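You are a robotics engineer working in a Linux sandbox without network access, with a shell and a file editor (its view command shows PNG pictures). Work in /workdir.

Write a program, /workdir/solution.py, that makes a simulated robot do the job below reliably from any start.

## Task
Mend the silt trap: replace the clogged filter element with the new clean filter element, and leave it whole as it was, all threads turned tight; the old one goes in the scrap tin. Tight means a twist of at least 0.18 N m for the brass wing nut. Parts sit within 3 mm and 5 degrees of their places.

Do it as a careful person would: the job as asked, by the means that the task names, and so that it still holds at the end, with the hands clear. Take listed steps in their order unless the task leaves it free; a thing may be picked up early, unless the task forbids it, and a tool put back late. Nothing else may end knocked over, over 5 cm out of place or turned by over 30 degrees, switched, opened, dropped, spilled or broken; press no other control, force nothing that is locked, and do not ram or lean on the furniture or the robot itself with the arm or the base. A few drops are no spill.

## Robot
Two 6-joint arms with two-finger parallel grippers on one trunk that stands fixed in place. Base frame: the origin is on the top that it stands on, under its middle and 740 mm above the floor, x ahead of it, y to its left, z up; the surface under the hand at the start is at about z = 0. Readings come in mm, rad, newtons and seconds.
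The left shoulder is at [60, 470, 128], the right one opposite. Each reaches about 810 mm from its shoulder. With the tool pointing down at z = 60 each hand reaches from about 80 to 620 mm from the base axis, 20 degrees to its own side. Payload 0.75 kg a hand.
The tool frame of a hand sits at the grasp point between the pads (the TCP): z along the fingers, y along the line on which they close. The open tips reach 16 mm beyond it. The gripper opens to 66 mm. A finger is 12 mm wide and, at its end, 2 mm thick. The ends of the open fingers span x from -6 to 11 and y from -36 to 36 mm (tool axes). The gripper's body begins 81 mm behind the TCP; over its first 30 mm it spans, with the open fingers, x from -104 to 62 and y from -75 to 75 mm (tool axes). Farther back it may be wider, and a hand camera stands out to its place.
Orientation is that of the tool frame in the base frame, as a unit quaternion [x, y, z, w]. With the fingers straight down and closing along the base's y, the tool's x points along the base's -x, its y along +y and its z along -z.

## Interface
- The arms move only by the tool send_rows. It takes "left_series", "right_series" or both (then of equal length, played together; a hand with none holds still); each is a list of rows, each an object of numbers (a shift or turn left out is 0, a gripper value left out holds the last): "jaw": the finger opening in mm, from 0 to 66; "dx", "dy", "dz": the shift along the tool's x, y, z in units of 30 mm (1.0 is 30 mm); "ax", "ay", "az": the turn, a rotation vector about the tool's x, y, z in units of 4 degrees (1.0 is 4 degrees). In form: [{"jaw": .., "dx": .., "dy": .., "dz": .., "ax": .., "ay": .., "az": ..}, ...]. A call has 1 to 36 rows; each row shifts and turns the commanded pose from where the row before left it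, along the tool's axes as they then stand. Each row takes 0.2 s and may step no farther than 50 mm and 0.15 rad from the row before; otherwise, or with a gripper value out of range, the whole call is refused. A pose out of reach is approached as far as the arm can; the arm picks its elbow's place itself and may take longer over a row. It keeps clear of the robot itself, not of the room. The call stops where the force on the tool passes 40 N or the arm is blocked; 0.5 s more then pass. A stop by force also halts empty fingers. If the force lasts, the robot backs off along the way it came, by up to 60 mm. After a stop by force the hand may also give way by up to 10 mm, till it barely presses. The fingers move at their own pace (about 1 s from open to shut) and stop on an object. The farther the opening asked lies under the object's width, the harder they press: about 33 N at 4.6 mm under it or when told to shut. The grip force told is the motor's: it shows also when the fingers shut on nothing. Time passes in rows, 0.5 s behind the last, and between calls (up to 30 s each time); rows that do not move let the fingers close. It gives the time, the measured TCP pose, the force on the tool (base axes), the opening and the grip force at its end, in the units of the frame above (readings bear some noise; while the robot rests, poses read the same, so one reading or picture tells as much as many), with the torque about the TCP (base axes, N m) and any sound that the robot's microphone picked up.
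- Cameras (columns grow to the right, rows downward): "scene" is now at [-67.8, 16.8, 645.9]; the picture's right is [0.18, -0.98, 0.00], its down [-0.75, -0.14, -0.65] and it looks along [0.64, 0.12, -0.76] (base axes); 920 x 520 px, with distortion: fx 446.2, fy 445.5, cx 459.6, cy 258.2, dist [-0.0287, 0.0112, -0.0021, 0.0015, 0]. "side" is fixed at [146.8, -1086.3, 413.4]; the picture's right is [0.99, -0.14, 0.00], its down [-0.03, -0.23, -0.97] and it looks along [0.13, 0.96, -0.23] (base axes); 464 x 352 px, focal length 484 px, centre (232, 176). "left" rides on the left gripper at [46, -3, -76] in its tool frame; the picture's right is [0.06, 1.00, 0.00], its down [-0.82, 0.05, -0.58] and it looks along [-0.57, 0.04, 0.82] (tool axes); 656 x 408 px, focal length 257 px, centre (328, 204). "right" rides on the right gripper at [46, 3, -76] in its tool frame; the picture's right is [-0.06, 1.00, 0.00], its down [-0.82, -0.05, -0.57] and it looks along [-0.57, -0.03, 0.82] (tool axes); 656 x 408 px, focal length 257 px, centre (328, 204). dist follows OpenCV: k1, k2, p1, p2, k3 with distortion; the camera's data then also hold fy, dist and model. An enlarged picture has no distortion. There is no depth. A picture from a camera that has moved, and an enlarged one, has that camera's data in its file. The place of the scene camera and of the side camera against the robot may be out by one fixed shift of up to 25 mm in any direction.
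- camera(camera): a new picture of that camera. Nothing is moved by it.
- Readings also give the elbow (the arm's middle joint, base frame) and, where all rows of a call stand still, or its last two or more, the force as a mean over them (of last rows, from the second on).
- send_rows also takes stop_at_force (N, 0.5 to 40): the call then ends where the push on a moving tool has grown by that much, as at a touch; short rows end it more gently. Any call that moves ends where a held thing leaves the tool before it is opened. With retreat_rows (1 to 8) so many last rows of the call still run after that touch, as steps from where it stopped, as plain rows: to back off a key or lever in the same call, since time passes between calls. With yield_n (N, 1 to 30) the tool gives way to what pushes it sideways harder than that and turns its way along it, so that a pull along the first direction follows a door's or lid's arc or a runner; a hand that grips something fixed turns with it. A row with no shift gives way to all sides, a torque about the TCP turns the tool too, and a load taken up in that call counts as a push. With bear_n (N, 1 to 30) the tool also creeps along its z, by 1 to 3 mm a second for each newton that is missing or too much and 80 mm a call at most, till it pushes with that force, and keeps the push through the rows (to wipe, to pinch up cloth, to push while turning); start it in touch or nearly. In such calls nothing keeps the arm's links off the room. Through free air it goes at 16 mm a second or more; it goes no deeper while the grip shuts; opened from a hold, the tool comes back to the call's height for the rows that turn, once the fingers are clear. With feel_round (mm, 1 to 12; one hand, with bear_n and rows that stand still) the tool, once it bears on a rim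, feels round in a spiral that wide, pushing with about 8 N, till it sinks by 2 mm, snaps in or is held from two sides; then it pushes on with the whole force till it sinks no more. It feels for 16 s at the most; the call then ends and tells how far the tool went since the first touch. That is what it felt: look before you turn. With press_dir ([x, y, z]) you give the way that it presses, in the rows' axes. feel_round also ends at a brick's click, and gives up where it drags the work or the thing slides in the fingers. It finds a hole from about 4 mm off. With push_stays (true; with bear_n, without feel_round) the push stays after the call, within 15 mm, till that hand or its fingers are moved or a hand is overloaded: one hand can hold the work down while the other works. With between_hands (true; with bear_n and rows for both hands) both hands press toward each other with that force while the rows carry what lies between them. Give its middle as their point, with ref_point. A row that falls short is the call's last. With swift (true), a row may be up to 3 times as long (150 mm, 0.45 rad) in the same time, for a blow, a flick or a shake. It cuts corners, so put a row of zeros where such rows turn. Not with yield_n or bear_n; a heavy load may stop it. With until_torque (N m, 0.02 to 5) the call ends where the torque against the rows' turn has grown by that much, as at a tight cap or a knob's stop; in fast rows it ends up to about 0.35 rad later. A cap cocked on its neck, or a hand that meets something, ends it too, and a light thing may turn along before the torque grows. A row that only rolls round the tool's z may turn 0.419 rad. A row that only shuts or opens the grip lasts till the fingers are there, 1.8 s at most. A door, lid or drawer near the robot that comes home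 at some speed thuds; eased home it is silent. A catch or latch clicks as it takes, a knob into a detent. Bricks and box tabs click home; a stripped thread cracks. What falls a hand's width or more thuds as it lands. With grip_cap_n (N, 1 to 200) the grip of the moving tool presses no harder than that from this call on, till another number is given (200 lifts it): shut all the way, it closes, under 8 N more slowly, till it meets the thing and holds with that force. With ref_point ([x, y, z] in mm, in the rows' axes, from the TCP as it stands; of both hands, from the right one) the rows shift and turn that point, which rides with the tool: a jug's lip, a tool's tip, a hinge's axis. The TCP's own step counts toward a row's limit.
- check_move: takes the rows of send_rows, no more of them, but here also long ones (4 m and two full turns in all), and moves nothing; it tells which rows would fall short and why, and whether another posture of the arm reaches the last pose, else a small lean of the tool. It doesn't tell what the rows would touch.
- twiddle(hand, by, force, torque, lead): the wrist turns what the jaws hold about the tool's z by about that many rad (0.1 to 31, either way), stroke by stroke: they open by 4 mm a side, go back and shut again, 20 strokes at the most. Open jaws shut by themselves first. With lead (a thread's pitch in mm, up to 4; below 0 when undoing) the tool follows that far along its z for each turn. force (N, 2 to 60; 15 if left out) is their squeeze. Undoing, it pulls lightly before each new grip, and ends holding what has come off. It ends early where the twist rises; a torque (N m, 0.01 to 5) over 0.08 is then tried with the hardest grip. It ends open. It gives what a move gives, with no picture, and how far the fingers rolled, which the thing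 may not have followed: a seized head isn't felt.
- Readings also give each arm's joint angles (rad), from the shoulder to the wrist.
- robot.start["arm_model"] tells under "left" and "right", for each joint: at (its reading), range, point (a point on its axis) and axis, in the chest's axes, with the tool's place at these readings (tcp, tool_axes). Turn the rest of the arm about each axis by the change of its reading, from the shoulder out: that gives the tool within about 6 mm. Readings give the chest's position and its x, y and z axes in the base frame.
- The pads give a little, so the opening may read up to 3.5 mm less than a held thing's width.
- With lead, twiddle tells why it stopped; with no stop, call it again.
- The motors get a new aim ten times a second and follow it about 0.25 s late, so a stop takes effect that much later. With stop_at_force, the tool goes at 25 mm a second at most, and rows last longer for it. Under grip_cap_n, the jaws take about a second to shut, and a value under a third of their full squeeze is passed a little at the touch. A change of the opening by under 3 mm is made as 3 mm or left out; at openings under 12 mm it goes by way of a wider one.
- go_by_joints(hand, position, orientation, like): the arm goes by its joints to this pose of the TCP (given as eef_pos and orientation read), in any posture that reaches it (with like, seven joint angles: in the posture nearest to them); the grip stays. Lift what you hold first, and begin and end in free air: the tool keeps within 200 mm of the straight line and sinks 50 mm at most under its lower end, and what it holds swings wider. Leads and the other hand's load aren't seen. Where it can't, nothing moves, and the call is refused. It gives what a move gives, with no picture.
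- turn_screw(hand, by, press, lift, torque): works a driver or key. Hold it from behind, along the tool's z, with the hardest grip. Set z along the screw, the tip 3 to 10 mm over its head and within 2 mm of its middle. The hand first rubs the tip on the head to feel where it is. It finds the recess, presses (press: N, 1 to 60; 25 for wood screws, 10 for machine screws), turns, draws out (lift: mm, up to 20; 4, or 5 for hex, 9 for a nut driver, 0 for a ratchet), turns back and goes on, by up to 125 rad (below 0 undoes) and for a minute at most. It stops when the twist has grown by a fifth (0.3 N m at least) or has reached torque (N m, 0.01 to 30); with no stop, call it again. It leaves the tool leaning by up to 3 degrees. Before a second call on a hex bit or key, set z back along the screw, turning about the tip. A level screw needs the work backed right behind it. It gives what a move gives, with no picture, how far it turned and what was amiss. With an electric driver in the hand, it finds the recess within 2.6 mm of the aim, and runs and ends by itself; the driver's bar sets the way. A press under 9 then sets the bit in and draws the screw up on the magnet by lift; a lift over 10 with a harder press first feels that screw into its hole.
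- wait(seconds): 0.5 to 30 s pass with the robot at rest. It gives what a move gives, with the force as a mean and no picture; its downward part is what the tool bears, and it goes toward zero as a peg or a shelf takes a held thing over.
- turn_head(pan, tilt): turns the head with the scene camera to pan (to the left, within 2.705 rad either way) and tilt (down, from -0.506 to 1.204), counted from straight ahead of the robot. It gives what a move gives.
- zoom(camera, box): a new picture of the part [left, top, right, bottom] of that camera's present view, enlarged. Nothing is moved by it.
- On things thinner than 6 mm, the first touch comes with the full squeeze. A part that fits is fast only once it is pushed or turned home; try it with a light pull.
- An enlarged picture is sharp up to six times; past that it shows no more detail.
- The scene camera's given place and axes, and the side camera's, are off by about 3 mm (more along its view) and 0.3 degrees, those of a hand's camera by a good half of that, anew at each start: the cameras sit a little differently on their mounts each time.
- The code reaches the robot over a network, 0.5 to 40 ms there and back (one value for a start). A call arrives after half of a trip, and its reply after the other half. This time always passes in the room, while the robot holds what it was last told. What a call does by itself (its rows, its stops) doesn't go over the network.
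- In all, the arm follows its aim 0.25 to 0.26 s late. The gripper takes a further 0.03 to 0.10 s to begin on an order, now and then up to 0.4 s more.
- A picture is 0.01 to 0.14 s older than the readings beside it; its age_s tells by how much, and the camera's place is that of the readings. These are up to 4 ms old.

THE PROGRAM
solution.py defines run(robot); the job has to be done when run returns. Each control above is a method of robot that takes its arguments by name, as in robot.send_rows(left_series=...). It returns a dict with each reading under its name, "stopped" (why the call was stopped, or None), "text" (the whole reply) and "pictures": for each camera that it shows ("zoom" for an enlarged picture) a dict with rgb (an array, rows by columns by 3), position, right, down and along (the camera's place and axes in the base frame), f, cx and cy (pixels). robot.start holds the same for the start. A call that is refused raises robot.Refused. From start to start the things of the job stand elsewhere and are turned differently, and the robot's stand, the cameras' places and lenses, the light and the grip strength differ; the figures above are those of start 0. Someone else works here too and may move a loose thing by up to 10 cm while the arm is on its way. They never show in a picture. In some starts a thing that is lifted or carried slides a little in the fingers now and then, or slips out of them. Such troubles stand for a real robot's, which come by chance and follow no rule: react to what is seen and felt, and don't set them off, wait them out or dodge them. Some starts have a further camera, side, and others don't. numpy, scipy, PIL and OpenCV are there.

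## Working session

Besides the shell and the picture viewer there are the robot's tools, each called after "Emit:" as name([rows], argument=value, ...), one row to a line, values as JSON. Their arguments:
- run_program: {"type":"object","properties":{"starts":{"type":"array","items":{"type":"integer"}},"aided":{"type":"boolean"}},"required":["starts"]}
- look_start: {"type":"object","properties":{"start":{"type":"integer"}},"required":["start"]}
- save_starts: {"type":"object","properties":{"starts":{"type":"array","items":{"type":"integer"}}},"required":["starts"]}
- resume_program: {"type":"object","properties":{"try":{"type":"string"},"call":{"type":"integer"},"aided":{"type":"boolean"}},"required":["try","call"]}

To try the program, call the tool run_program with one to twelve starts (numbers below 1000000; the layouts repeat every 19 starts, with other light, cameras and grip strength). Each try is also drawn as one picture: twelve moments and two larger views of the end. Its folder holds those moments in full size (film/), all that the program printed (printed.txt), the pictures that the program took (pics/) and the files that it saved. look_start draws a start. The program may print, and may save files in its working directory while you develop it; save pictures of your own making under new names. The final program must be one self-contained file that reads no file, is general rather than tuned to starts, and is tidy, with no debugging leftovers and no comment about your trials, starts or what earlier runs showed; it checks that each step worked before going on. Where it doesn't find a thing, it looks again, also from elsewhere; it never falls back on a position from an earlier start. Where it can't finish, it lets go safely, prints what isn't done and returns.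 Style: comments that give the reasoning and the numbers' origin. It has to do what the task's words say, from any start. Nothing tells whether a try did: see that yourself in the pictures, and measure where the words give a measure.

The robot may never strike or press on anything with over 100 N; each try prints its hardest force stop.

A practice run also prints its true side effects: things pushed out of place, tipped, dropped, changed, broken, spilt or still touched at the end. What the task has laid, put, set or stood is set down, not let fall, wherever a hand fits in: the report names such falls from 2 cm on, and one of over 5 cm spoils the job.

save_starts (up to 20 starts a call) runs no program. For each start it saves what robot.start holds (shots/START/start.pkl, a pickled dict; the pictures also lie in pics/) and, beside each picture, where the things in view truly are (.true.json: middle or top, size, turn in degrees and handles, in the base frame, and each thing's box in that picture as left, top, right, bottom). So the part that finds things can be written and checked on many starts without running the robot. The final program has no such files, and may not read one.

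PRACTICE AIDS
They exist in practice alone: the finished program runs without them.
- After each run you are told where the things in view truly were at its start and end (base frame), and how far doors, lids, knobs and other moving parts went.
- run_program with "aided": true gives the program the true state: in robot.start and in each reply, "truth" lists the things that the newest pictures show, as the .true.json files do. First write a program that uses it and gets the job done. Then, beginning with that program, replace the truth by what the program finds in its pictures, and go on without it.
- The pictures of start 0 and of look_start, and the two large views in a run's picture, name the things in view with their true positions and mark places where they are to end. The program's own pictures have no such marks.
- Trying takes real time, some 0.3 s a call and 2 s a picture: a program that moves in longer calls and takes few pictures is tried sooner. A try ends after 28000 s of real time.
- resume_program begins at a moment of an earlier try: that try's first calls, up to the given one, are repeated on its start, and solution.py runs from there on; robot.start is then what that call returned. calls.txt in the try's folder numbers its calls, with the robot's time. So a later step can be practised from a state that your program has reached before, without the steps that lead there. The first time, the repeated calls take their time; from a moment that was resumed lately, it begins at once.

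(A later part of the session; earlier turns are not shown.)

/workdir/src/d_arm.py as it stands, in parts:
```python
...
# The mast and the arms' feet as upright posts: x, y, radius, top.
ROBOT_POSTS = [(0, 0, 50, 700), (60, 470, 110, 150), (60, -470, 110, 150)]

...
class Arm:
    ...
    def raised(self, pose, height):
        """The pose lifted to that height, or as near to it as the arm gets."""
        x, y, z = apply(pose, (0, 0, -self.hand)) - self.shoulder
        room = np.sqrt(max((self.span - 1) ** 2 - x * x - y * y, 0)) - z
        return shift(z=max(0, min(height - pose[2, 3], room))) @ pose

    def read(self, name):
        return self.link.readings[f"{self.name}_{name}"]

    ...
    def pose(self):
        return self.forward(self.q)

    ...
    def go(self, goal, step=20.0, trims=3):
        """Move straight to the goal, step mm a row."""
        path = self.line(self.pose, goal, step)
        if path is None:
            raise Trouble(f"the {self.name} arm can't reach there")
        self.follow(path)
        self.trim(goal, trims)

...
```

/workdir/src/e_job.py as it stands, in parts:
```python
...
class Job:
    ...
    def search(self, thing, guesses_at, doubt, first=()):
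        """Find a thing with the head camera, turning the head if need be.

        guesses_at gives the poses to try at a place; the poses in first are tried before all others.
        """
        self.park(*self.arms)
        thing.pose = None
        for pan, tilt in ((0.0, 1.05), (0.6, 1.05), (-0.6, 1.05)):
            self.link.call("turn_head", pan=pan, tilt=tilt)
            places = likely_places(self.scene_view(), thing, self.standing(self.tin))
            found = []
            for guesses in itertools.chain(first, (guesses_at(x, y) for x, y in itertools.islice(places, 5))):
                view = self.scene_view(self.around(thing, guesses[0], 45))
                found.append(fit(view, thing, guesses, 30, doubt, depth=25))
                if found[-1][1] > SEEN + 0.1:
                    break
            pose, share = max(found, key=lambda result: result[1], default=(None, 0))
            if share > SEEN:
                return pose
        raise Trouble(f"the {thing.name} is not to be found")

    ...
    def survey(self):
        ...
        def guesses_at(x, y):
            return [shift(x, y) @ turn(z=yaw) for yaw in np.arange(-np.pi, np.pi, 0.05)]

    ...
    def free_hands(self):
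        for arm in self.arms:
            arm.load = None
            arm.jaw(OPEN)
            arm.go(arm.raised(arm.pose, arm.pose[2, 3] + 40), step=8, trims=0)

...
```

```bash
def run(robot):
    job = Job(robot)
    steps = list(job.steps())
    for number, (text, step) in enumerate(steps):
        try:
            step()
        except Trouble as trouble:
            print(f"Giving up: {trouble}. Not done:", "; ".join(text for text, _ in steps[number:]) + ".")
            job.free_hands()
            return
        print(f"Done: {text}.")
E
cat > z_debug.py <<'E'


# ======== debugging layer (development only)
import pickle, time, traceback, os
np.set_printoptions(suppress=True, precision=2, linewidth=200)
DBG = dict(n=0, job=None, truth=None, t=0)
TN = {"clean element": "clean filter element", "clogged element": "clogged filter element", "pressure disc": "pressure disc",
      "bowl": "silt trap bowl", "wing nut": "brass wing nut", "scrap tin": "scrap tin", "trap": "silt trap head", "board": "silt trap board"}
_call = Link.call
def call(self, control, **kw):
    r = _call(self, control, **kw)
    if r.get("time_s"): DBG["t"] = r["time_s"]
    if control == "zoom": DBG["truth"] = r.get("truth"); DBG["pic"] = r["pictures"]["zoom"]; DBG["cam"] = kw["camera"]
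    DBG["calls"] = DBG.get("calls", 0) + 1
    extra = [l for l in r.get("text", "").split("\n") if l and not l.startswith(("left", "right", "chest", "head", "time"))] if control == "send_rows" else []
    if r.get("stopped") or extra: print("   [%d t=%.0f] STOP/TEXT" % (DBG["calls"], DBG["t"]), r.get("stopped"), extra)
    return r
Link.call = call
_fit = fit
def fit(view, thing, guesses, reach, doubt, depth=0.0, frame=None):
    t0 = time.process_time()
    pose, share = _fit(view, thing, guesses, reach, doubt, depth, frame)
    DBG["n"] += 1; n = DBG["n"]
    tr = [t for t in DBG["truth"] or [] if t["name"] == TN.get(thing.name) and "centre" in t]
    mid = thing.middle(pose)
    s = "  fit %03d [%d t=%.0f] %s %s f%d %.2f mid %s up %s yaw %.1f moved %s %.1fs" % (n, DBG.get("calls", 0), DBG["t"], DBG["cam"], thing.name, view.f, share, mid.round(1), pose[:3, 2].round(3).tolist(), np.degrees(heading(pose)), (mid - thing.middle(guesses[0])).round(1), time.process_time() - t0)
    if tr: s += " | err %s tyaw %s ttilt %s" % ((mid - tr[0]["centre"]).round(1), tr[0]["yaw"], tr[0]["tilt"])
    print(s)
    pic = dict(DBG["pic"]); rgb = pic.pop("rgb"); pic["png"] = cv2.imencode(".jpg", rgb, [1, 97, cv2.IMWRITE_JPEG_SAMPLING_FACTOR, cv2.IMWRITE_JPEG_SAMPLING_FACTOR_444])[1]
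    pts = view.pixels(view.outline(thing, pose)[0])
    job = DBG["job"]
    scr = [(o.name if o else None, p) for o, s_, p in view.screens]
    pickle.dump(dict(pic=pic, cam=DBG["cam"], view=view.pose, screens=scr, widths={a.name: a.read("grip_width") for a in job.arms}, thing=thing.name, nlines=len(thing.lines), guesses=guesses, reach=reach, doubt=doubt, depth=depth, frame=frame, pose=pose, share=share, pts=pts, truth=DBG["truth"]), open("fit%03d.pkl" % n, "wb"))
    return pose, share
def traced(cls, name):
    f = getattr(cls, name)
    def g(self, *a, **k):
        d = lambda x: getattr(x, "name", None) or (("%s/%.0f" % (x[:3, 3].round(0), np.degrees(heading(x)))) if isinstance(x, np.ndarray) and x.shape == (4, 4) else x if isinstance(x, (int, float)) else "")
        print("[%d t=%.0f] %s" % (DBG.get("calls", 0), DBG["t"], name), *map(d, a))
        return f(self, *a, **k)
    setattr(cls, name, g)
for name in ("pick", "set_down", "let_go", "put_on", "take_off", "scrap", "tighten", "undo_nut", "calibrate", "find", "cross", "free_hands"): traced(Job, name)
_go = Arm.go
def go(self, goal, step=20.0, trims=3):
    _go(self, goal, step, trims)
    e = difference(goal, self.pose)
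    print("      go %s %s trims %d miss %s %s F %s w %.1f" % (self.name[0], goal[:3, 3].round(0), trims, (-e[:3]).round(1), np.degrees(-e[3:]).round(1), self.read("ft_force"), self.read("grip_width")))
Arm.go = go
_roll = Arm.roll
def roll(self, angle, step=0.4, rest=0, **o):
    r = _roll(self, angle, step, rest, **o)
    if rest or o: print("      roll %.2f -> %.2f Tz %.2f F %s w %.1f" % (angle, self.rolled, self.read("torque")[2], self.read("ft_force"), self.read("grip_width")))
    return r
Arm.roll = roll
_cal = Job.calibrate
def cal(self, arm, *a, **k):
    _cal(self, arm, *a, **k)
    print("   offsets", np.degrees(arm.offset), "mount", (arm.mount - arm.told_mount)[:3, 3], "trap", self.head.pose[:3, 3], np.degrees(heading(self.head.pose)))
Job.calibrate = cal
_init = Job.__init__
def init(self, robot):
    _init(self, robot); DBG["job"] = self
Job.__init__ = init
_run = run
def run(robot):
    try: _run(robot)
    except Exception: print(traceback.format_exc())
    print("END t=%.0f calls %d fits %d" % (DBG["t"], DBG["calls"], DBG["n"]))
E
cat > /workdir/build.sh <<'E'
#!/bin/bash
# build.sh [debug]
cd /workdir/src; cat a_geo.py b_things.py c_vis.py d_arm.py e_job.py > /workdir/main.py
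if [ "$1" = debug ]; then cat /workdir/main.py z_debug.py > /workdir/solution.py; else cp /workdir/main.py /workdir/solution.py; fi
cd /workdir; python3 -c "import solution"
E
chmod +x /workdir/build.sh; /workdir/build.sh debug
cat > /workdir/dev/fv.py <<'E'
# fv.py RUN COLS SCALE ids... : montage of fits with overlay
import sys,pickle,cv2,numpy as np
run=sys.argv[1]; cols=int(sys.argv[2]); sc=float(sys.argv[3]); ims=[]
for a in sys.argv[4:]:
    r,i=(a.split(':') if ':' in a else (run,a)); raw=i.endswith('r'); i=int(i.rstrip('r'))
    d=pickle.load(open('/workdir/runs/%s/fit%03d.pkl'%(r.split('/')[-1],i),'rb')); im=cv2.imdecode(d['pic']['png'],1)
    k=sc*656/im.shape[1]; im=cv2.resize(im,None,fx=k,fy=k,interpolation=cv2.INTER_AREA if k<1 else cv2.INTER_CUBIC).copy()
    if not raw:
        for u in d['pts']: cv2.circle(im,(int(u[0]*k*16-8),int(u[1]*k*16-8)),14,(0,255,0),-1,cv2.LINE_AA,4)
    cv2.putText(im,'%s %d %s %.2f'%(r[-7:],i,d['thing'],d['share']),(4,14),0,.45,(255,255,0),1,cv2.LINE_AA); ims.append(im)
h=max(i.shape[0] for i in ims); w=max(i.shape[1] for i in ims)
ims=[np.pad(i,((0,h-i.shape[0]),(0,w-i.shape[1]),(0,0))) for i in ims]; ims+=[ims[0]*0]*(-len(ims)%cols)
cv2.imwrite('/workdir/pics/a.png',np.vstack([np.hstack(ims[i:i+cols]) for i in range(0,len(ims),cols)])[...,::-1])
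E
cd /workdir; cat > dev/t1.py <<'E'
import sys; sys.path.insert(0,'/workdir')
from main import *
import pickle,json,time
np.set_printoptions(suppress=True,precision=2,linewidth=200)
class R: pass
for s in range(19):
    r=R(); r.start=pickle.load(open('/workdir/shots/%d/start.pkl'%s,'rb')); job=Job(r)
    if s<2:
        for a in job.arms: print(a.upper,a.fore,a.hand,a.crank,a.span,a.pose[:3,3],a.read('eef_pos'),a.inverse(a.pose)-a.q,a.told_mount[:3,3],a.aim-a.q)
    p=r.start['pictures']['scene']; K=np.array([[p['f'],0,p['cx']-.5],[0,p['fy'],p['cy']-.5],[0,0,1]]); K2=K.copy(); K2[1,1]=p['f']
    p=dict(p,rgb=cv2.undistort(p['rgb'],K,np.array(p['dist']),None,K2)); v=View(p,camera_pose(p))
    T={t['name']:t for t in json.load(open('/workdir/shots/%d/pics/000_scene.true.json'%s))['things'] if 'centre' in t}
    out=[]
    for th,n in((job.closed,'silt trap bowl'),(job.tin,'scrap tin'),(job.clean,'clean filter element')):
        pl=list(itertools.islice(likely_places(v,th,job.standing(job.tin)),6)); d=[int(np.hypot(*(x-T[n]['centre'][:2]))) for x in pl]; out.append(d)
        if th is job.closed: job.head.pose=shift(*pl[0]); job.bowl.pose=shift(*pl[0],49)
    print(s,out)
E
python3 dev/t1.py
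```

```text
305.933669281431 299.9817494448621 199.81126094392175 0.19600680872961607 599.112301947784 [308.63 175.08 275.65] [308.6, 175.0, 275.6] [-0.  0.  0. -0.  0. -0.] [ 46.48  -2.59 -75.57] [-0.   -0.02 -0.01 -0.    0.    0.  ]
305.9208067457982 299.93817696318683 199.72005407569867 0.19595520650296383 599.0565075277941 [285.3  -52.97 274.07] [285.3, -53.0, 274.0] [ 0.  0. -0.  0.  0.  0.] [ 46.44   2.5  -76.48] [-0.   -0.02 -0.01  0.   -0.    0.  ]
0 [[11, 54, 75, 277, 57], [14, 105, 95, 79, 80, 102], [26, 376, 395, 474, 533, 733]]
305.89673094036164 300.0073832424796 199.7092386445855 0.1955350310185202 599.1011105451793 [338.57 246.02 276.21] [338.7, 245.9, 276.3] [ 0. -0.  0. -0.  0.  0.] [ 46.65  -3.34 -75.55] [ 0.   -0.02 -0.01  0.   -0.    0.  ]
305.844764545676 299.9754823314732 199.71286888931317 0.19592493282026657 599.0181806703764 [278.63 -79.   275.03] [278.6, -78.9, 275.0] [ 0.  0. -0.  0.  0.  0.] [ 46.3    3.01 -76.66] [ 0.   -0.02 -0.01  0.   -0.    0.  ]
1 [[7, 69, 61], [8, 88, 83, 87, 92, 97], [13, 465, 395, 365, 614, 306]]
2 [[14, 276, 66, 67], [12, 86, 99, 100, 78, 88], [20, 508, 343, 413, 640, 359]]
3 [[13, 308, 282, 73, 59, 280], [5, 85, 95, 90, 95, 90], [25, 443, 429, 26, 527, 424]]
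4 [[23, 49, 292, 84], [37, 61, 60, 120, 101, 117], [20, 365, 682, 350, 405, 343]]
5 [[14, 69, 284, 64], [24, 107, 71, 73, 113, 98], [48, 438, 752, 753, 329, 516]]
6 [[14, 260, 77, 54], [17, 82, 97, 73, 102, 108], [5, 445, 521, 380, 493, 367]]
7 [[14, 274, 73, 64], [4, 88, 86, 93, 96, 91], [234, 25, 267, 380, 451, 506]]
8 [[12, 280, 73, 55], [4, 89, 91, 86, 94, 128], [11, 432, 517, 400, 355, 466]]
9 [[12, 53, 277, 78], [23, 68, 86, 112, 85, 112], [19, 597, 322, 547, 431, 313]]
10 [[19, 64, 295, 272, 71, 47], [28, 64, 103, 71, 120, 102], [19, 518, 322, 500, 353, 329]]
11 [[15, 50, 79, 305], [16, 106, 104, 76, 92, 77], [26, 595, 720, 696, 358, 34]]
12 [[12, 55, 77, 273, 54], [16, 106, 95, 78, 75, 98], [23, 272, 402, 461, 286, 497]]
13 [[12, 275, 61, 71], [12, 86, 100, 102, 80, 88], [21, 491, 414, 452, 370, 186]]
14 [[9, 57, 282, 73], [17, 102, 73, 85, 110, 98], [15, 201, 188, 441, 320, 497]]
15 [[14, 57, 78, 51], [30, 60, 86, 116, 76, 107], [42, 18, 410, 49, 520, 210]]
16 [[16, 80, 260, 55], [12, 79, 100, 85, 89, 101], [17, 428, 348, 324, 298, 392]]
17 [[13, 73, 279, 277, 59], [8, 83, 85, 95, 98, 88], [25, 292, 317, 443, 402, 512]]
18 [[18, 61, 285, 73], [32, 116, 62, 75, 98, 142], [14, 682, 423, 411, 726, 511]]
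```

Emit:
run_program(starts=[0], aided=true)

```text
start 0: the program ran to its end; ended at 144 s after 68 calls; force stops 0; side effects: none; picture: runs/018_start0/film.png
truly, at the start (base frame, mm): clean filter element middle [197.0, 343.0, 38.0], turned -175.0 degrees; silt trap bowl middle [285.0, 30.0, 90.0], turned -90.0 degrees; brass wing nut middle [285.0, 30.0, 141.0], turned -90.0 degrees; scrap tin top [320.0, -160.0, 13.0], turned -90.0 degrees; silt trap head middle [285.0, 30.0, 80.0], turned -90.0 degrees; scrap tin middle [320.0, -160.0, 24.0], turned -90.0 degrees; silt trap board middle [340.0, 50.0, 5.0], turned -90.0 degrees; silt trap leaflet middle [680.0, 80.0, 133.0], turned -85.0 degrees
truly, at the end (base frame, mm): clean filter element middle [197.0, 343.0, 38.0], turned -175.0 degrees; silt trap bowl middle [285.0, 30.0, 90.0], turned -90.0 degrees; brass wing nut middle [285.0, 30.0, 141.0], turned -90.0 degrees; scrap tin top [320.0, -160.0, 13.0], turned -90.0 degrees; jar of marmalade middle [610.0, -450.0, 170.0], turned 170.0 degrees; uncapped honey frame middle [600.0, -695.0, 220.0], turned 0.0 degrees
l [289. 447. 292.] trims 0 miss [-1.1  0.   0.7] [-0.  -0.1  0. ] F [-1.3, 1.2, -3.2] w 65.9
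      go r [ 289. -446.  291.] trims 0 miss [-1.5  0.1  0.9] [ 0.1 -0.1 -0.3] F [-0.6, 0.0, -1.3] w 65.9
[40 t=109] find clean element
  fit 017 [43 t=110] scene clean element f2153 0.81 mid [197.7 343.1  37.9] up [0.001, -0.001, 1.0] yaw -1.4 moved [-6.3 -8.9 -0.1] 2.1s | err [ 0.7  0.1 -0.1] tyaw -175.0 ttilt 0
Looking again: the clean element can't be gripped where it is.
[43 t=110] free_hands
      go l [288. 446. 333.] trims 0 miss [-0.7 -0.4 -0.3] [-0.  -0.1  0. ] F [1.4, 0.2, 0.3] w 65.9
      go r [ 288. -446.  332.] trims 0 miss [-1.   0.2  0.6] [ 0.  -0.3 -0.3] F [-3.4, 0.1, -5.8] w 65.9
[47 t=119] find clean element
  fit 018 [50 t=120] scene clean element f2153 0.82 mid [197.7 343.1  37.9] up [0.001, -0.001, 1.0] yaw -1.7 moved [-6.3 -8.9 -0.1] 2.0s | err [ 0.7  0.1 -0.1] tyaw -175.0 ttilt 0
Looking again: the clean element can't be gripped where it is.
[50 t=120] free_hands
      go l [288. 446. 373.] trims 0 miss [-1.  -0.7  0.2] [-0.  0.  0.] F [0.7, 1.7, -1.8] w 65.9
      go r [ 287. -446.  373.] trims 0 miss [-0.8  0.2  0.6] [ 0.  -0.  -0.1] F [-1.9, 0.4, -2.7] w 65.9
[54 t=128] find clean element
  fit 019 [57 t=129] scene clean element f2153 0.83 mid [197.7 343.1  37.9] up [0.0, -0.001, 1.0] yaw -1.4 moved [-6.3 -8.9 -0.1] 2.4s | err [ 0.7  0.1 -0.1] tyaw -175.0 ttilt 0
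Looking again: the clean element can't be gripped where it is.
[57 t=129] free_hands
      go l [287. 445. 414.] trims 0 miss [ 0.3 -0.5 -1. ] [-0.  -0.1  0.1] F [-4.2, 1.1, -8.4] w 65.9
      go r [ 286. -446.  414.] trims 0 miss [-0.3  0.5 -0.6] [ 0. -0. -0.] F [-3.5, -0.9, -7.8] w 65.9
[61 t=138] find clean element
  fit 020 [64 t=138] scene clean element f2153 0.80 mid [197.7 343.1  37.9] up [0.001, -0.001, 1.0] yaw -1.6 moved [-6.3 -8.9 -0.1] 2.4s | err [ 0.7  0.1 -0.1] tyaw -175.0 ttilt 0
Giving up: the clean element can't be gripped where it is. Not done: bring the clean element within reach; take off the wing nut; take off the bowl; take off the pressure disc; put the clogged element in the tin; fit the clean element; fit the pressure disc; fit the bowl; fit the wing nut; tighten the wing nut; take the hands away.
[64 t=138] free_hands
      go l [287. 444. 454.] trims 0 miss [ -0.    0.  -39.9] [-0. -0. -0.] F [-7.5, 1.1, -12.5] w 65.9
      go r [ 286. -445.  453.] trims 0 miss [  0.9   0.8 -39.3] [-0.  -0.1  0. ] F [-5.9, -1.7, -11.8] w 65.9
END t=144 calls 68 fits 20
```

```bash
cd /workdir; head -60 runs/018_start0/printed.txt | cut -c1-220; python3 dev/fv.py 018_start0 3 1 1 2 3 9 14 15
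```

```text
[0 t=0] cross left [290. 446. 250.]/-0
      go l [290. 446. 276.] trims 0 miss [-0.2 -1.1 -0.2] [0.2 0.2 0.2] F [0.6, -1.4, 0.0] w 65.9
      go l [290. 446. 250.] trims 0 miss [ 1.1 -0.4 -0.1] [0.1 0.2 0.2] F [6.7, -1.0, 6.5] w 65.9
[2 t=6] cross right [ 290. -446.  250.]/-0
      go r [ 290. -446.  273.] trims 0 miss [-0.1  0.1  0.4] [-0.2  0.4 -0.1] F [1.1, -0.1, 0.6] w 65.9
      go r [ 290. -446.  250.] trims 0 miss [-0.   0.2  0.1] [-0.1  0.1 -0.1] F [4.4, 0.9, 2.5] w 65.9
  fit 001 [7 t=14] scene trap f1519 0.75 mid [300.5  31.3  88.6] up [0.002, -0.002, 1.0] yaw -0.2 moved [ 8.5  3.3 -1.4] 20.9s
[7 t=14] calibrate left
[7 t=14] cross left [245. 132. 215.]/-61 0
      go l [245. 132. 249.] trims 0 miss [-1.2  0.3 -1.9] [ 0.2  0.  -0.3] F [-3.2, 5.9, -6.0] w 65.9
      go l [245. 132. 215.] trims 0 miss [ 0.7 -0.8  1. ] [-0.2 -0.1 -0.1] F [2.8, -4.7, 4.3] w 65.9
  fit 002 [10 t=41] left fingers f257 1.00 mid [245.2 132.5 219. ] up [0.0, -0.002, -1.0] yaw -61.4 moved [-0.2  0.7  2.9] 0.1s
  fit 003 [10 t=41] left trap f257 0.96 mid [290.6  30.7  95.4] up [-0.002, 0.01, 1.0] yaw 3.8 moved [-9.8 -0.8  5.4] 2.1s | err [ 5.6  0.7 15.4] tyaw -90.0 ttilt 0
[10 t=41] cross left [323. 140. 215.]/-106 0
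      go l [323. 140. 216.] trims 0 miss [-0.1  0.7 -2. ] [0.1 0.  0.1] F [-2.2, 2.2, -1.5] w 65.9
      go l [323. 140. 215.] trims 0 miss [-0.   0.4 -0.7] [0.  0.  0.1] F [-4.6, 8.2, -7.2] w 65.9
  fit 004 [13 t=47] left fingers f257 1.00 mid [322.8 141.6 217.4] up [-0.001, 0.002, -1.0] yaw -106.3 moved [0.4 0.6 3. ] 0.1s
  fit 005 [13 t=47] left trap f257 0.93 mid [291.8  25.2  94.9] up [-0.003, 0.009, 1.0] yaw 3.7 moved [ 1.1 -4.6  4.9] 1.8s | err [ 6.8 -4.8 14.9] tyaw -90.0 ttilt 0
[13 t=47] cross left [182.  57. 215.]/-16 0
      go l [323. 141. 215.] trims 0 miss [-0.3  0.1  0.1] [ 0.1 -0.1 -0.1] F [-1.3, 2.7, -1.9] w 65.9
      go l [182.  57. 215.] trims 0 miss [ 0.4 -0.1 -0.3] [ 0.1  0.3 -0.1] F [-1.4, 1.3, -1.6] w 65.9
  fit 006 [16 t=55] left fingers f257 1.00 mid [181.3  56.8 217.8] up [-0.007, 0.001, -1.0] yaw -16.5 moved [-0.6  0.4  3. ] 0.1s
  fit 007 [16 t=55] left trap f257 0.97 mid [284.8  34.3  93.5] up [-0.0, 0.008, 1.0] yaw 3.8 moved [-7.3  9.9  3.5] 2.1s | err [-0.2  4.3 13.5] tyaw -90.0 ttilt 0
   offsets [-0.05  0.09  0.03 -0.18  0.33 -3.71] mount [-0.71 -0.18  2.96] trap [284.17  29.67   0.  ] 0.08313776446010766
[16 t=55] calibrate right
[16 t=55] cross left [290. 446. 250.]/-0
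      go l [183.  58. 250.] trims 0 miss [ 0.2 -0.1 -0.9] [0.1 0.  0. ] F [-0.5, 1.8, -1.5] w 65.9
      go l [290. 446. 250.] trims 0 miss [-0.9  0.3  1. ] [ 0.2  0.1 -0.1] F [-0.5, 0.9, -0.7] w 65.9
[18 t=64] cross right [237. -75. 215.]/66 0
      go r [237. -75. 251.] trims 0 miss [-1.1  0.9 -1.4] [0.  0.  0.3] F [1.0, 2.4, 1.2] w 65.9
      go r [237. -75. 215.] trims 0 miss [-0.3  0.9 -1.8] [-0.3  0.2  0.1] F [-1.5, -0.9, -2.3] w 65.9
  fit 008 [21 t=71] right fingers f257 1.00 mid [235.5 -75.9 212. ] up [-0.003, -0.005, -1.0] yaw 66.0 moved [-0.9 -1.3 -1.4] 0.1s
  fit 009 [21 t=71] right trap f257 0.93 mid [275.1  27.2  89.1] up [0.046, -0.02, 0.999] yaw 0.4 moved [-9.1 -2.4 -0.9] 2.0s | err [-9.9 -2.8  9.1] tyaw -90.0 ttilt 0
[21 t=71] cross right [163. -12. 215.]/21 0
      go r [237. -74. 215.] trims 0 miss [-0.1 -0.5  0.3] [-0.  0. -0.] F [2.3, 3.5, 1.5] w 65.9
      go r [163. -12. 215.] trims 0 miss [ 0.   0.1 -0.4] [0.1 0.2 0. ] F [2.5, 9.8, 3.6] w 65.9
  fit 010 [24 t=77] right fingers f257 1.00 mid [161.7 -12.1 213.3] up [-0.003, 0.001, -1.0] yaw 20.9 moved [-1.6 -0.3 -1.4] 0.1s
  fit 011 [24 t=77] right trap f257 0.98 mid [275.7  27.3  84.4] up [0.046, -0.006, 0.999] yaw 0.7 moved [ 4.8 -1.8 -5.6] 2.1s | err [-9.3 -2.7  4.4] tyaw -90.0 ttilt 0
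[24 t=77] cross right [312. -80. 215.]/111 0
      go r [163. -12. 215.] trims 0 miss [0.2 0.1 0.6] [ 0.1 -0.  -0. ] F [2.9, 10.8, 5.7] w 65.9
      go r [312. -80. 215.] trims 0 miss [-0.3 -1.6  0.5] [-0.3  0.  -0.3] F [-1.1, -1.9, -3.0] w 65.9
  fit 012 [27 t=86] right fingers f257 1.00 mid [312.3 -83.6 214.1] up [-0.001, -0.004, -1.0] yaw 110.6 moved [ 0.3 -1.6 -1.4] 0.1s
  fit 013 [27 t=86] right trap f257 0.92 mid [276.3  27.6  93.4] up [0.047, -0.023, 0.999] yaw 0.6 moved [ 4.8 -0.3  3.4] 1.6s | err [-8.7 -2.4 13.4] tyaw -90.0 ttilt 0
   offsets [ 1.09  0.36 -0.4  -2.81 -0.19  1.28] mount [-1.57 -0.25 -1.41] trap [284.17  29.67   0.  ] 0.08313776446010766
[27 t=86] cross right [ 290. -446.  250.]/-0
      go r [314. -80. 250.] trims 0 miss [-0.4 -0.4  1.2] [-0.1  0.1 -0. ] F [2.3, 1.4, 1.0] w 65.9
      go r [ 290. -446.  250.] trims 0 miss [-1.1  0.5  0.4] [-0.2 -0.3  0.3] F [3.0, 1.1, 1.3] w 65.9
  fit 014 [30 t=94] scene board f433 0.96 mid [338.8  49.6  -1.4] up [-0.001, -0.002, 1.0] yaw -0.2 moved [54.6 19.9 -1.4] 3.2s
[30 t=94] find scrap tin
  fit 015 [33 t=98] scene scrap tin f1665 0.77 mid [ 318.1 -160.4   24.4] up [-0.0, 0.001, 1.0] yaw -0.2 moved [ 2.1 11.6  0.4] 1.8s | err [-1.9 -0.4  0.4] tyaw -90.0 ttilt 0
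[33 t=98] find clean element
  fit 016 [36 t=101] scene clean element f2153 0.82 mid [197.7 343.1  37.9] up [0.0, -0.001, 1.0] yaw -1.5 moved [-6.3 -8.9 -0.1] 2.1s | err [ 0.7  0.1 -0.1] tyaw -175.0 ttilt 0
Done: find the trap, the tin and the clean element.
Looking again: the clean element can't be gripped where it is.
[36 t=101] free_hands
      go l [289. 447. 292.] trims 0 miss [-1.1  0.   0.7] [-0.  -0.1  0. ] F [-1.3, 1.2, -3.2] w 65.9
      go r [ 289. -446.  291.] trims 0 miss [-1.5  0.1  0.9] [ 0.1 -0.1 -0.3] F [-0.6, 0.0, -1.3] w 65.9
[40 t=109] find clean element
  fit 017 [43 t=110] scene clean element f2153 0.81 mid [197.7 343.1  37.9] up [0.001, -0.001, 1.0] yaw -1.4 moved [-6.3 -8.9 -0.1] 2.1s | err [ 0.7  0.1 -0.1] tyaw -175.0 ttilt 0
Looking again: the clean element can't be gripped where it is.
```

View /workdir/pics/a.png

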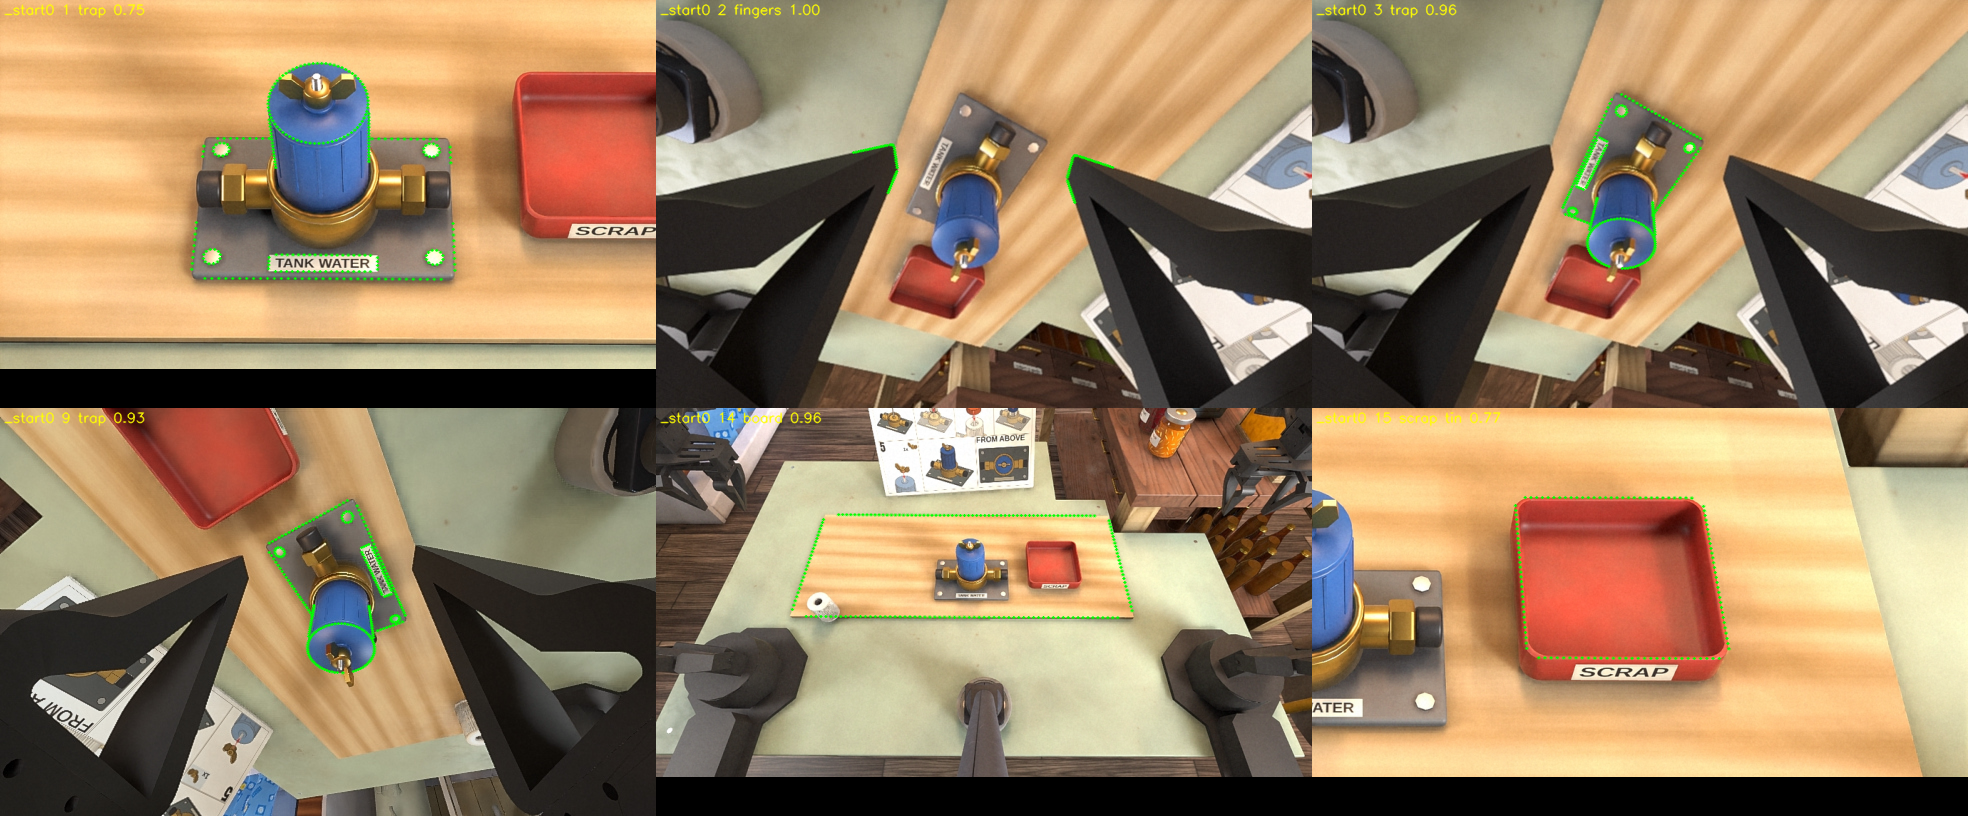

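```bash
cd /workdir/src; python3 - <<'E'
import re
def sub(f,a,b):
    s=open(f).read(); assert a in s,(f,a); open(f,'w').write(s.replace(a,b))
sub('d_arm.py','ROBOT_POSTS = [(0, 0, 50, 700), (60, 470, 110, 150), (60, -470, 110, 150)]','ROBOT_POSTS = [(0, 0, 50, 700), *((60, y, *size) for y in (-470, 470) for size in ((105, 30), (68, 170)))]')
sub('e_job.py','arm.go(arm.raised(arm.pose, arm.pose[2, 3] + 40), step=8, trims=0)','arm.go(arm.raised(arm.pose, min(arm.pose[2, 3] + 40, 250)), step=8, trims=0)')
sub('e_job.py','np.arange(-np.pi, np.pi, 0.05)','np.arange(-np.pi, np.pi, 0.07)')
sub('e_job.py','30, doubt, depth=25','30, doubt, depth=15')
E
cat > /workdir/dev/ed.py <<'E'
def sub(f,a,b,n=1):
    f='/workdir/src/'+f; s=open(f).read(); assert s.count(a)>=1,(f,a); assert n==0 or s.count(a)==n,(s.count(a),a); open(f,'w').write(s.replace(a,b))
E
/workdir/build.sh debug
```

```text
(no output)
```

Emit:
run_program(starts=[0], aided=true)

```text
start 0: the program ran to its end; ended at 989 s after 563 calls; force stops 0; side effects: none; picture: runs/019_start0/film.png
truly, at the start (base frame, mm): clean filter element middle [197.0, 343.0, 38.0], turned -175.0 degrees; silt trap bowl middle [285.0, 30.0, 90.0], turned -90.0 degrees; brass wing nut middle [285.0, 30.0, 141.0], turned -90.0 degrees; scrap tin top [320.0, -160.0, 13.0], turned -90.0 degrees; silt trap head middle [285.0, 30.0, 80.0], turned -90.0 degrees; scrap tin middle [320.0, -160.0, 24.0], turned -90.0 degrees; silt trap board middle [340.0, 50.0, 5.0], turned -90.0 degrees; silt trap leaflet middle [680.0, 80.0, 133.0], turned -85.0 degrees
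truly, at the end (base frame, mm): clean filter element middle [285.0, 30.0, 78.0], turned -175.0 degrees; silt trap bowl middle [285.0, 29.0, 90.0], turned -90.0 degrees; brass wing nut middle [285.0, 30.0, 141.0], turned 3.0 degrees; clogged filter element middle [318.0, -159.0, 42.0], turned 90.0 degrees; scrap tin top [320.0, -160.0, 13.0], turned -90.0 degrees; jar of marmalade middle [610.0, -450.0, 170.0], turned 170.0 degrees; scrap tin middle [320.0, -160.0, 24.0], turned -90.0 degrees; uncapped honey frame middle [600.0, -695.0, 220.0], turned 0.0 degrees; jar of rosella jam middle [710.0, -450.0, 170.0], turned 170.0 degrees

      roll -3.75 -> -1.99 Tz 0.04 F [3.6, -8.3, 4.3] w 27.3
  fit 084 [520 t=908] left wing nut f649 0.90 mid [283.7  30.9 141.2] up [-0.001, -0.0, 1.0] yaw -35.0 moved [-0.1  0.1 -0.5] 0.9s | err [-1.3  0.9 -1.8] tyaw -125.0 ttilt 0
      roll -0.30 -> 1.76 Tz 0.01 F [-0.5, 1.7, -1.3] w 27.3
      roll -3.76 -> -1.99 Tz 0.08 F [-1.8, 2.8, -0.5] w 26.7
  fit 085 [529 t=925] left wing nut f651 0.91 mid [283.8  30.7 140.7] up [-0.001, -0.0, 1.0] yaw -36.4 moved [ 0.1 -0.2 -0.5] 1.0s | err [-1.2  0.7 -1.3] tyaw 53.0 ttilt 0
      roll -0.30 -> 1.75 Tz 0.03 F [-4.4, 9.3, -5.0] w 27.3
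      roll -3.74 -> -1.99 Tz 0.03 F [4.7, -9.1, 5.2] w 27.3
  fit 086 [536 t=939] left wing nut f650 0.91 mid [283.8  30.7 140.2] up [-0.001, -0.0, 1.0] yaw -35.1 moved [-0.  -0.  -0.5] 1.0s | err [-1.2  0.7 -1.8] tyaw -125.0 ttilt 0
      roll -0.30 -> 1.77 Tz 0.02 F [0.9, -3.5, 1.7] w 26.7
      roll -3.76 -> -1.99 Tz 0.04 F [4.7, -10.4, 4.9] w 26.7
  fit 087 [545 t=956] left wing nut f651 0.89 mid [283.8  30.8 139.9] up [-0.001, 0.0, 1.0] yaw -38.6 moved [ 0.   0.1 -0.4] 0.9s | err [-1.2  0.8 -1.1] tyaw 51.0 ttilt 0
      roll -0.30 -> 1.70 Tz 0.04 F [1.0, -2.4, 0.4] w 27.0
   [550 t=967] STOP/TEXT stopped in row 11 (left hand): the torque grew by the amount asked; the commanded pose is now the measured one ['stopped in row 11 (left hand): the torque grew by the amount asked; the commanded pose is now the measured one']
      roll -3.70 -> 0.48 Tz 0.00 F [2.0, -6.0, 3.2] w 27.0
      roll -0.04 -> 0.45 Tz 0.12 F [-3.4, 4.4, -5.1] w 27.5
      roll -0.04 -> 0.41 Tz 0.19 F [-4.0, 4.7, -4.9] w 26.2
      roll -0.04 -> 0.38 Tz 0.27 F [-5.0, 5.6, -5.7] w 26.2
      roll -0.04 -> 0.35 Tz 0.28 F [3.3, -5.9, 3.2] w 26.2
      roll -0.04 -> 0.31 Tz 0.29 F [3.0, -7.1, 3.0] w 26.2
      roll -0.04 -> 0.27 Tz 0.23 F [2.7, -8.0, 2.7] w 26.2
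      roll -0.04 -> 0.23 Tz 0.40 F [-4.3, 4.7, -4.8] w 26.2
  fit 088 [560 t=978] left wing nut f675 0.92 mid [285.2  30.5 139.7] up [0.001, -0.001, 1.0] yaw 93.3 moved [ 1.4 -0.3 -0.2] 1.1s | err [ 0.2  0.5 -1.3] tyaw 3.0 ttilt 0
      go l [284.  30. 196.] trims 0 miss [-0.5 -0.5 -1. ] [0.3 0.  0.1] F [-3.6, 8.0, -5.4] w 57.8
Done: tighten the wing nut.
[561 t=981] cross left [290. 446. 250.]/-0
      go l [284.  29. 250.] trims 0 miss [-1.8 -1.   2.3] [-0.1 -0.   0.4] F [-8.7, 15.9, -11.4] w 57.8
      go l [290. 446. 250.] trims 0 miss [-3.8 -1.   2. ] [ 0.2 -0.   0.4] F [0.4, -0.9, 2.5] w 57.8
Done: take the hands away.
END t=989 calls 563 fits 88
```

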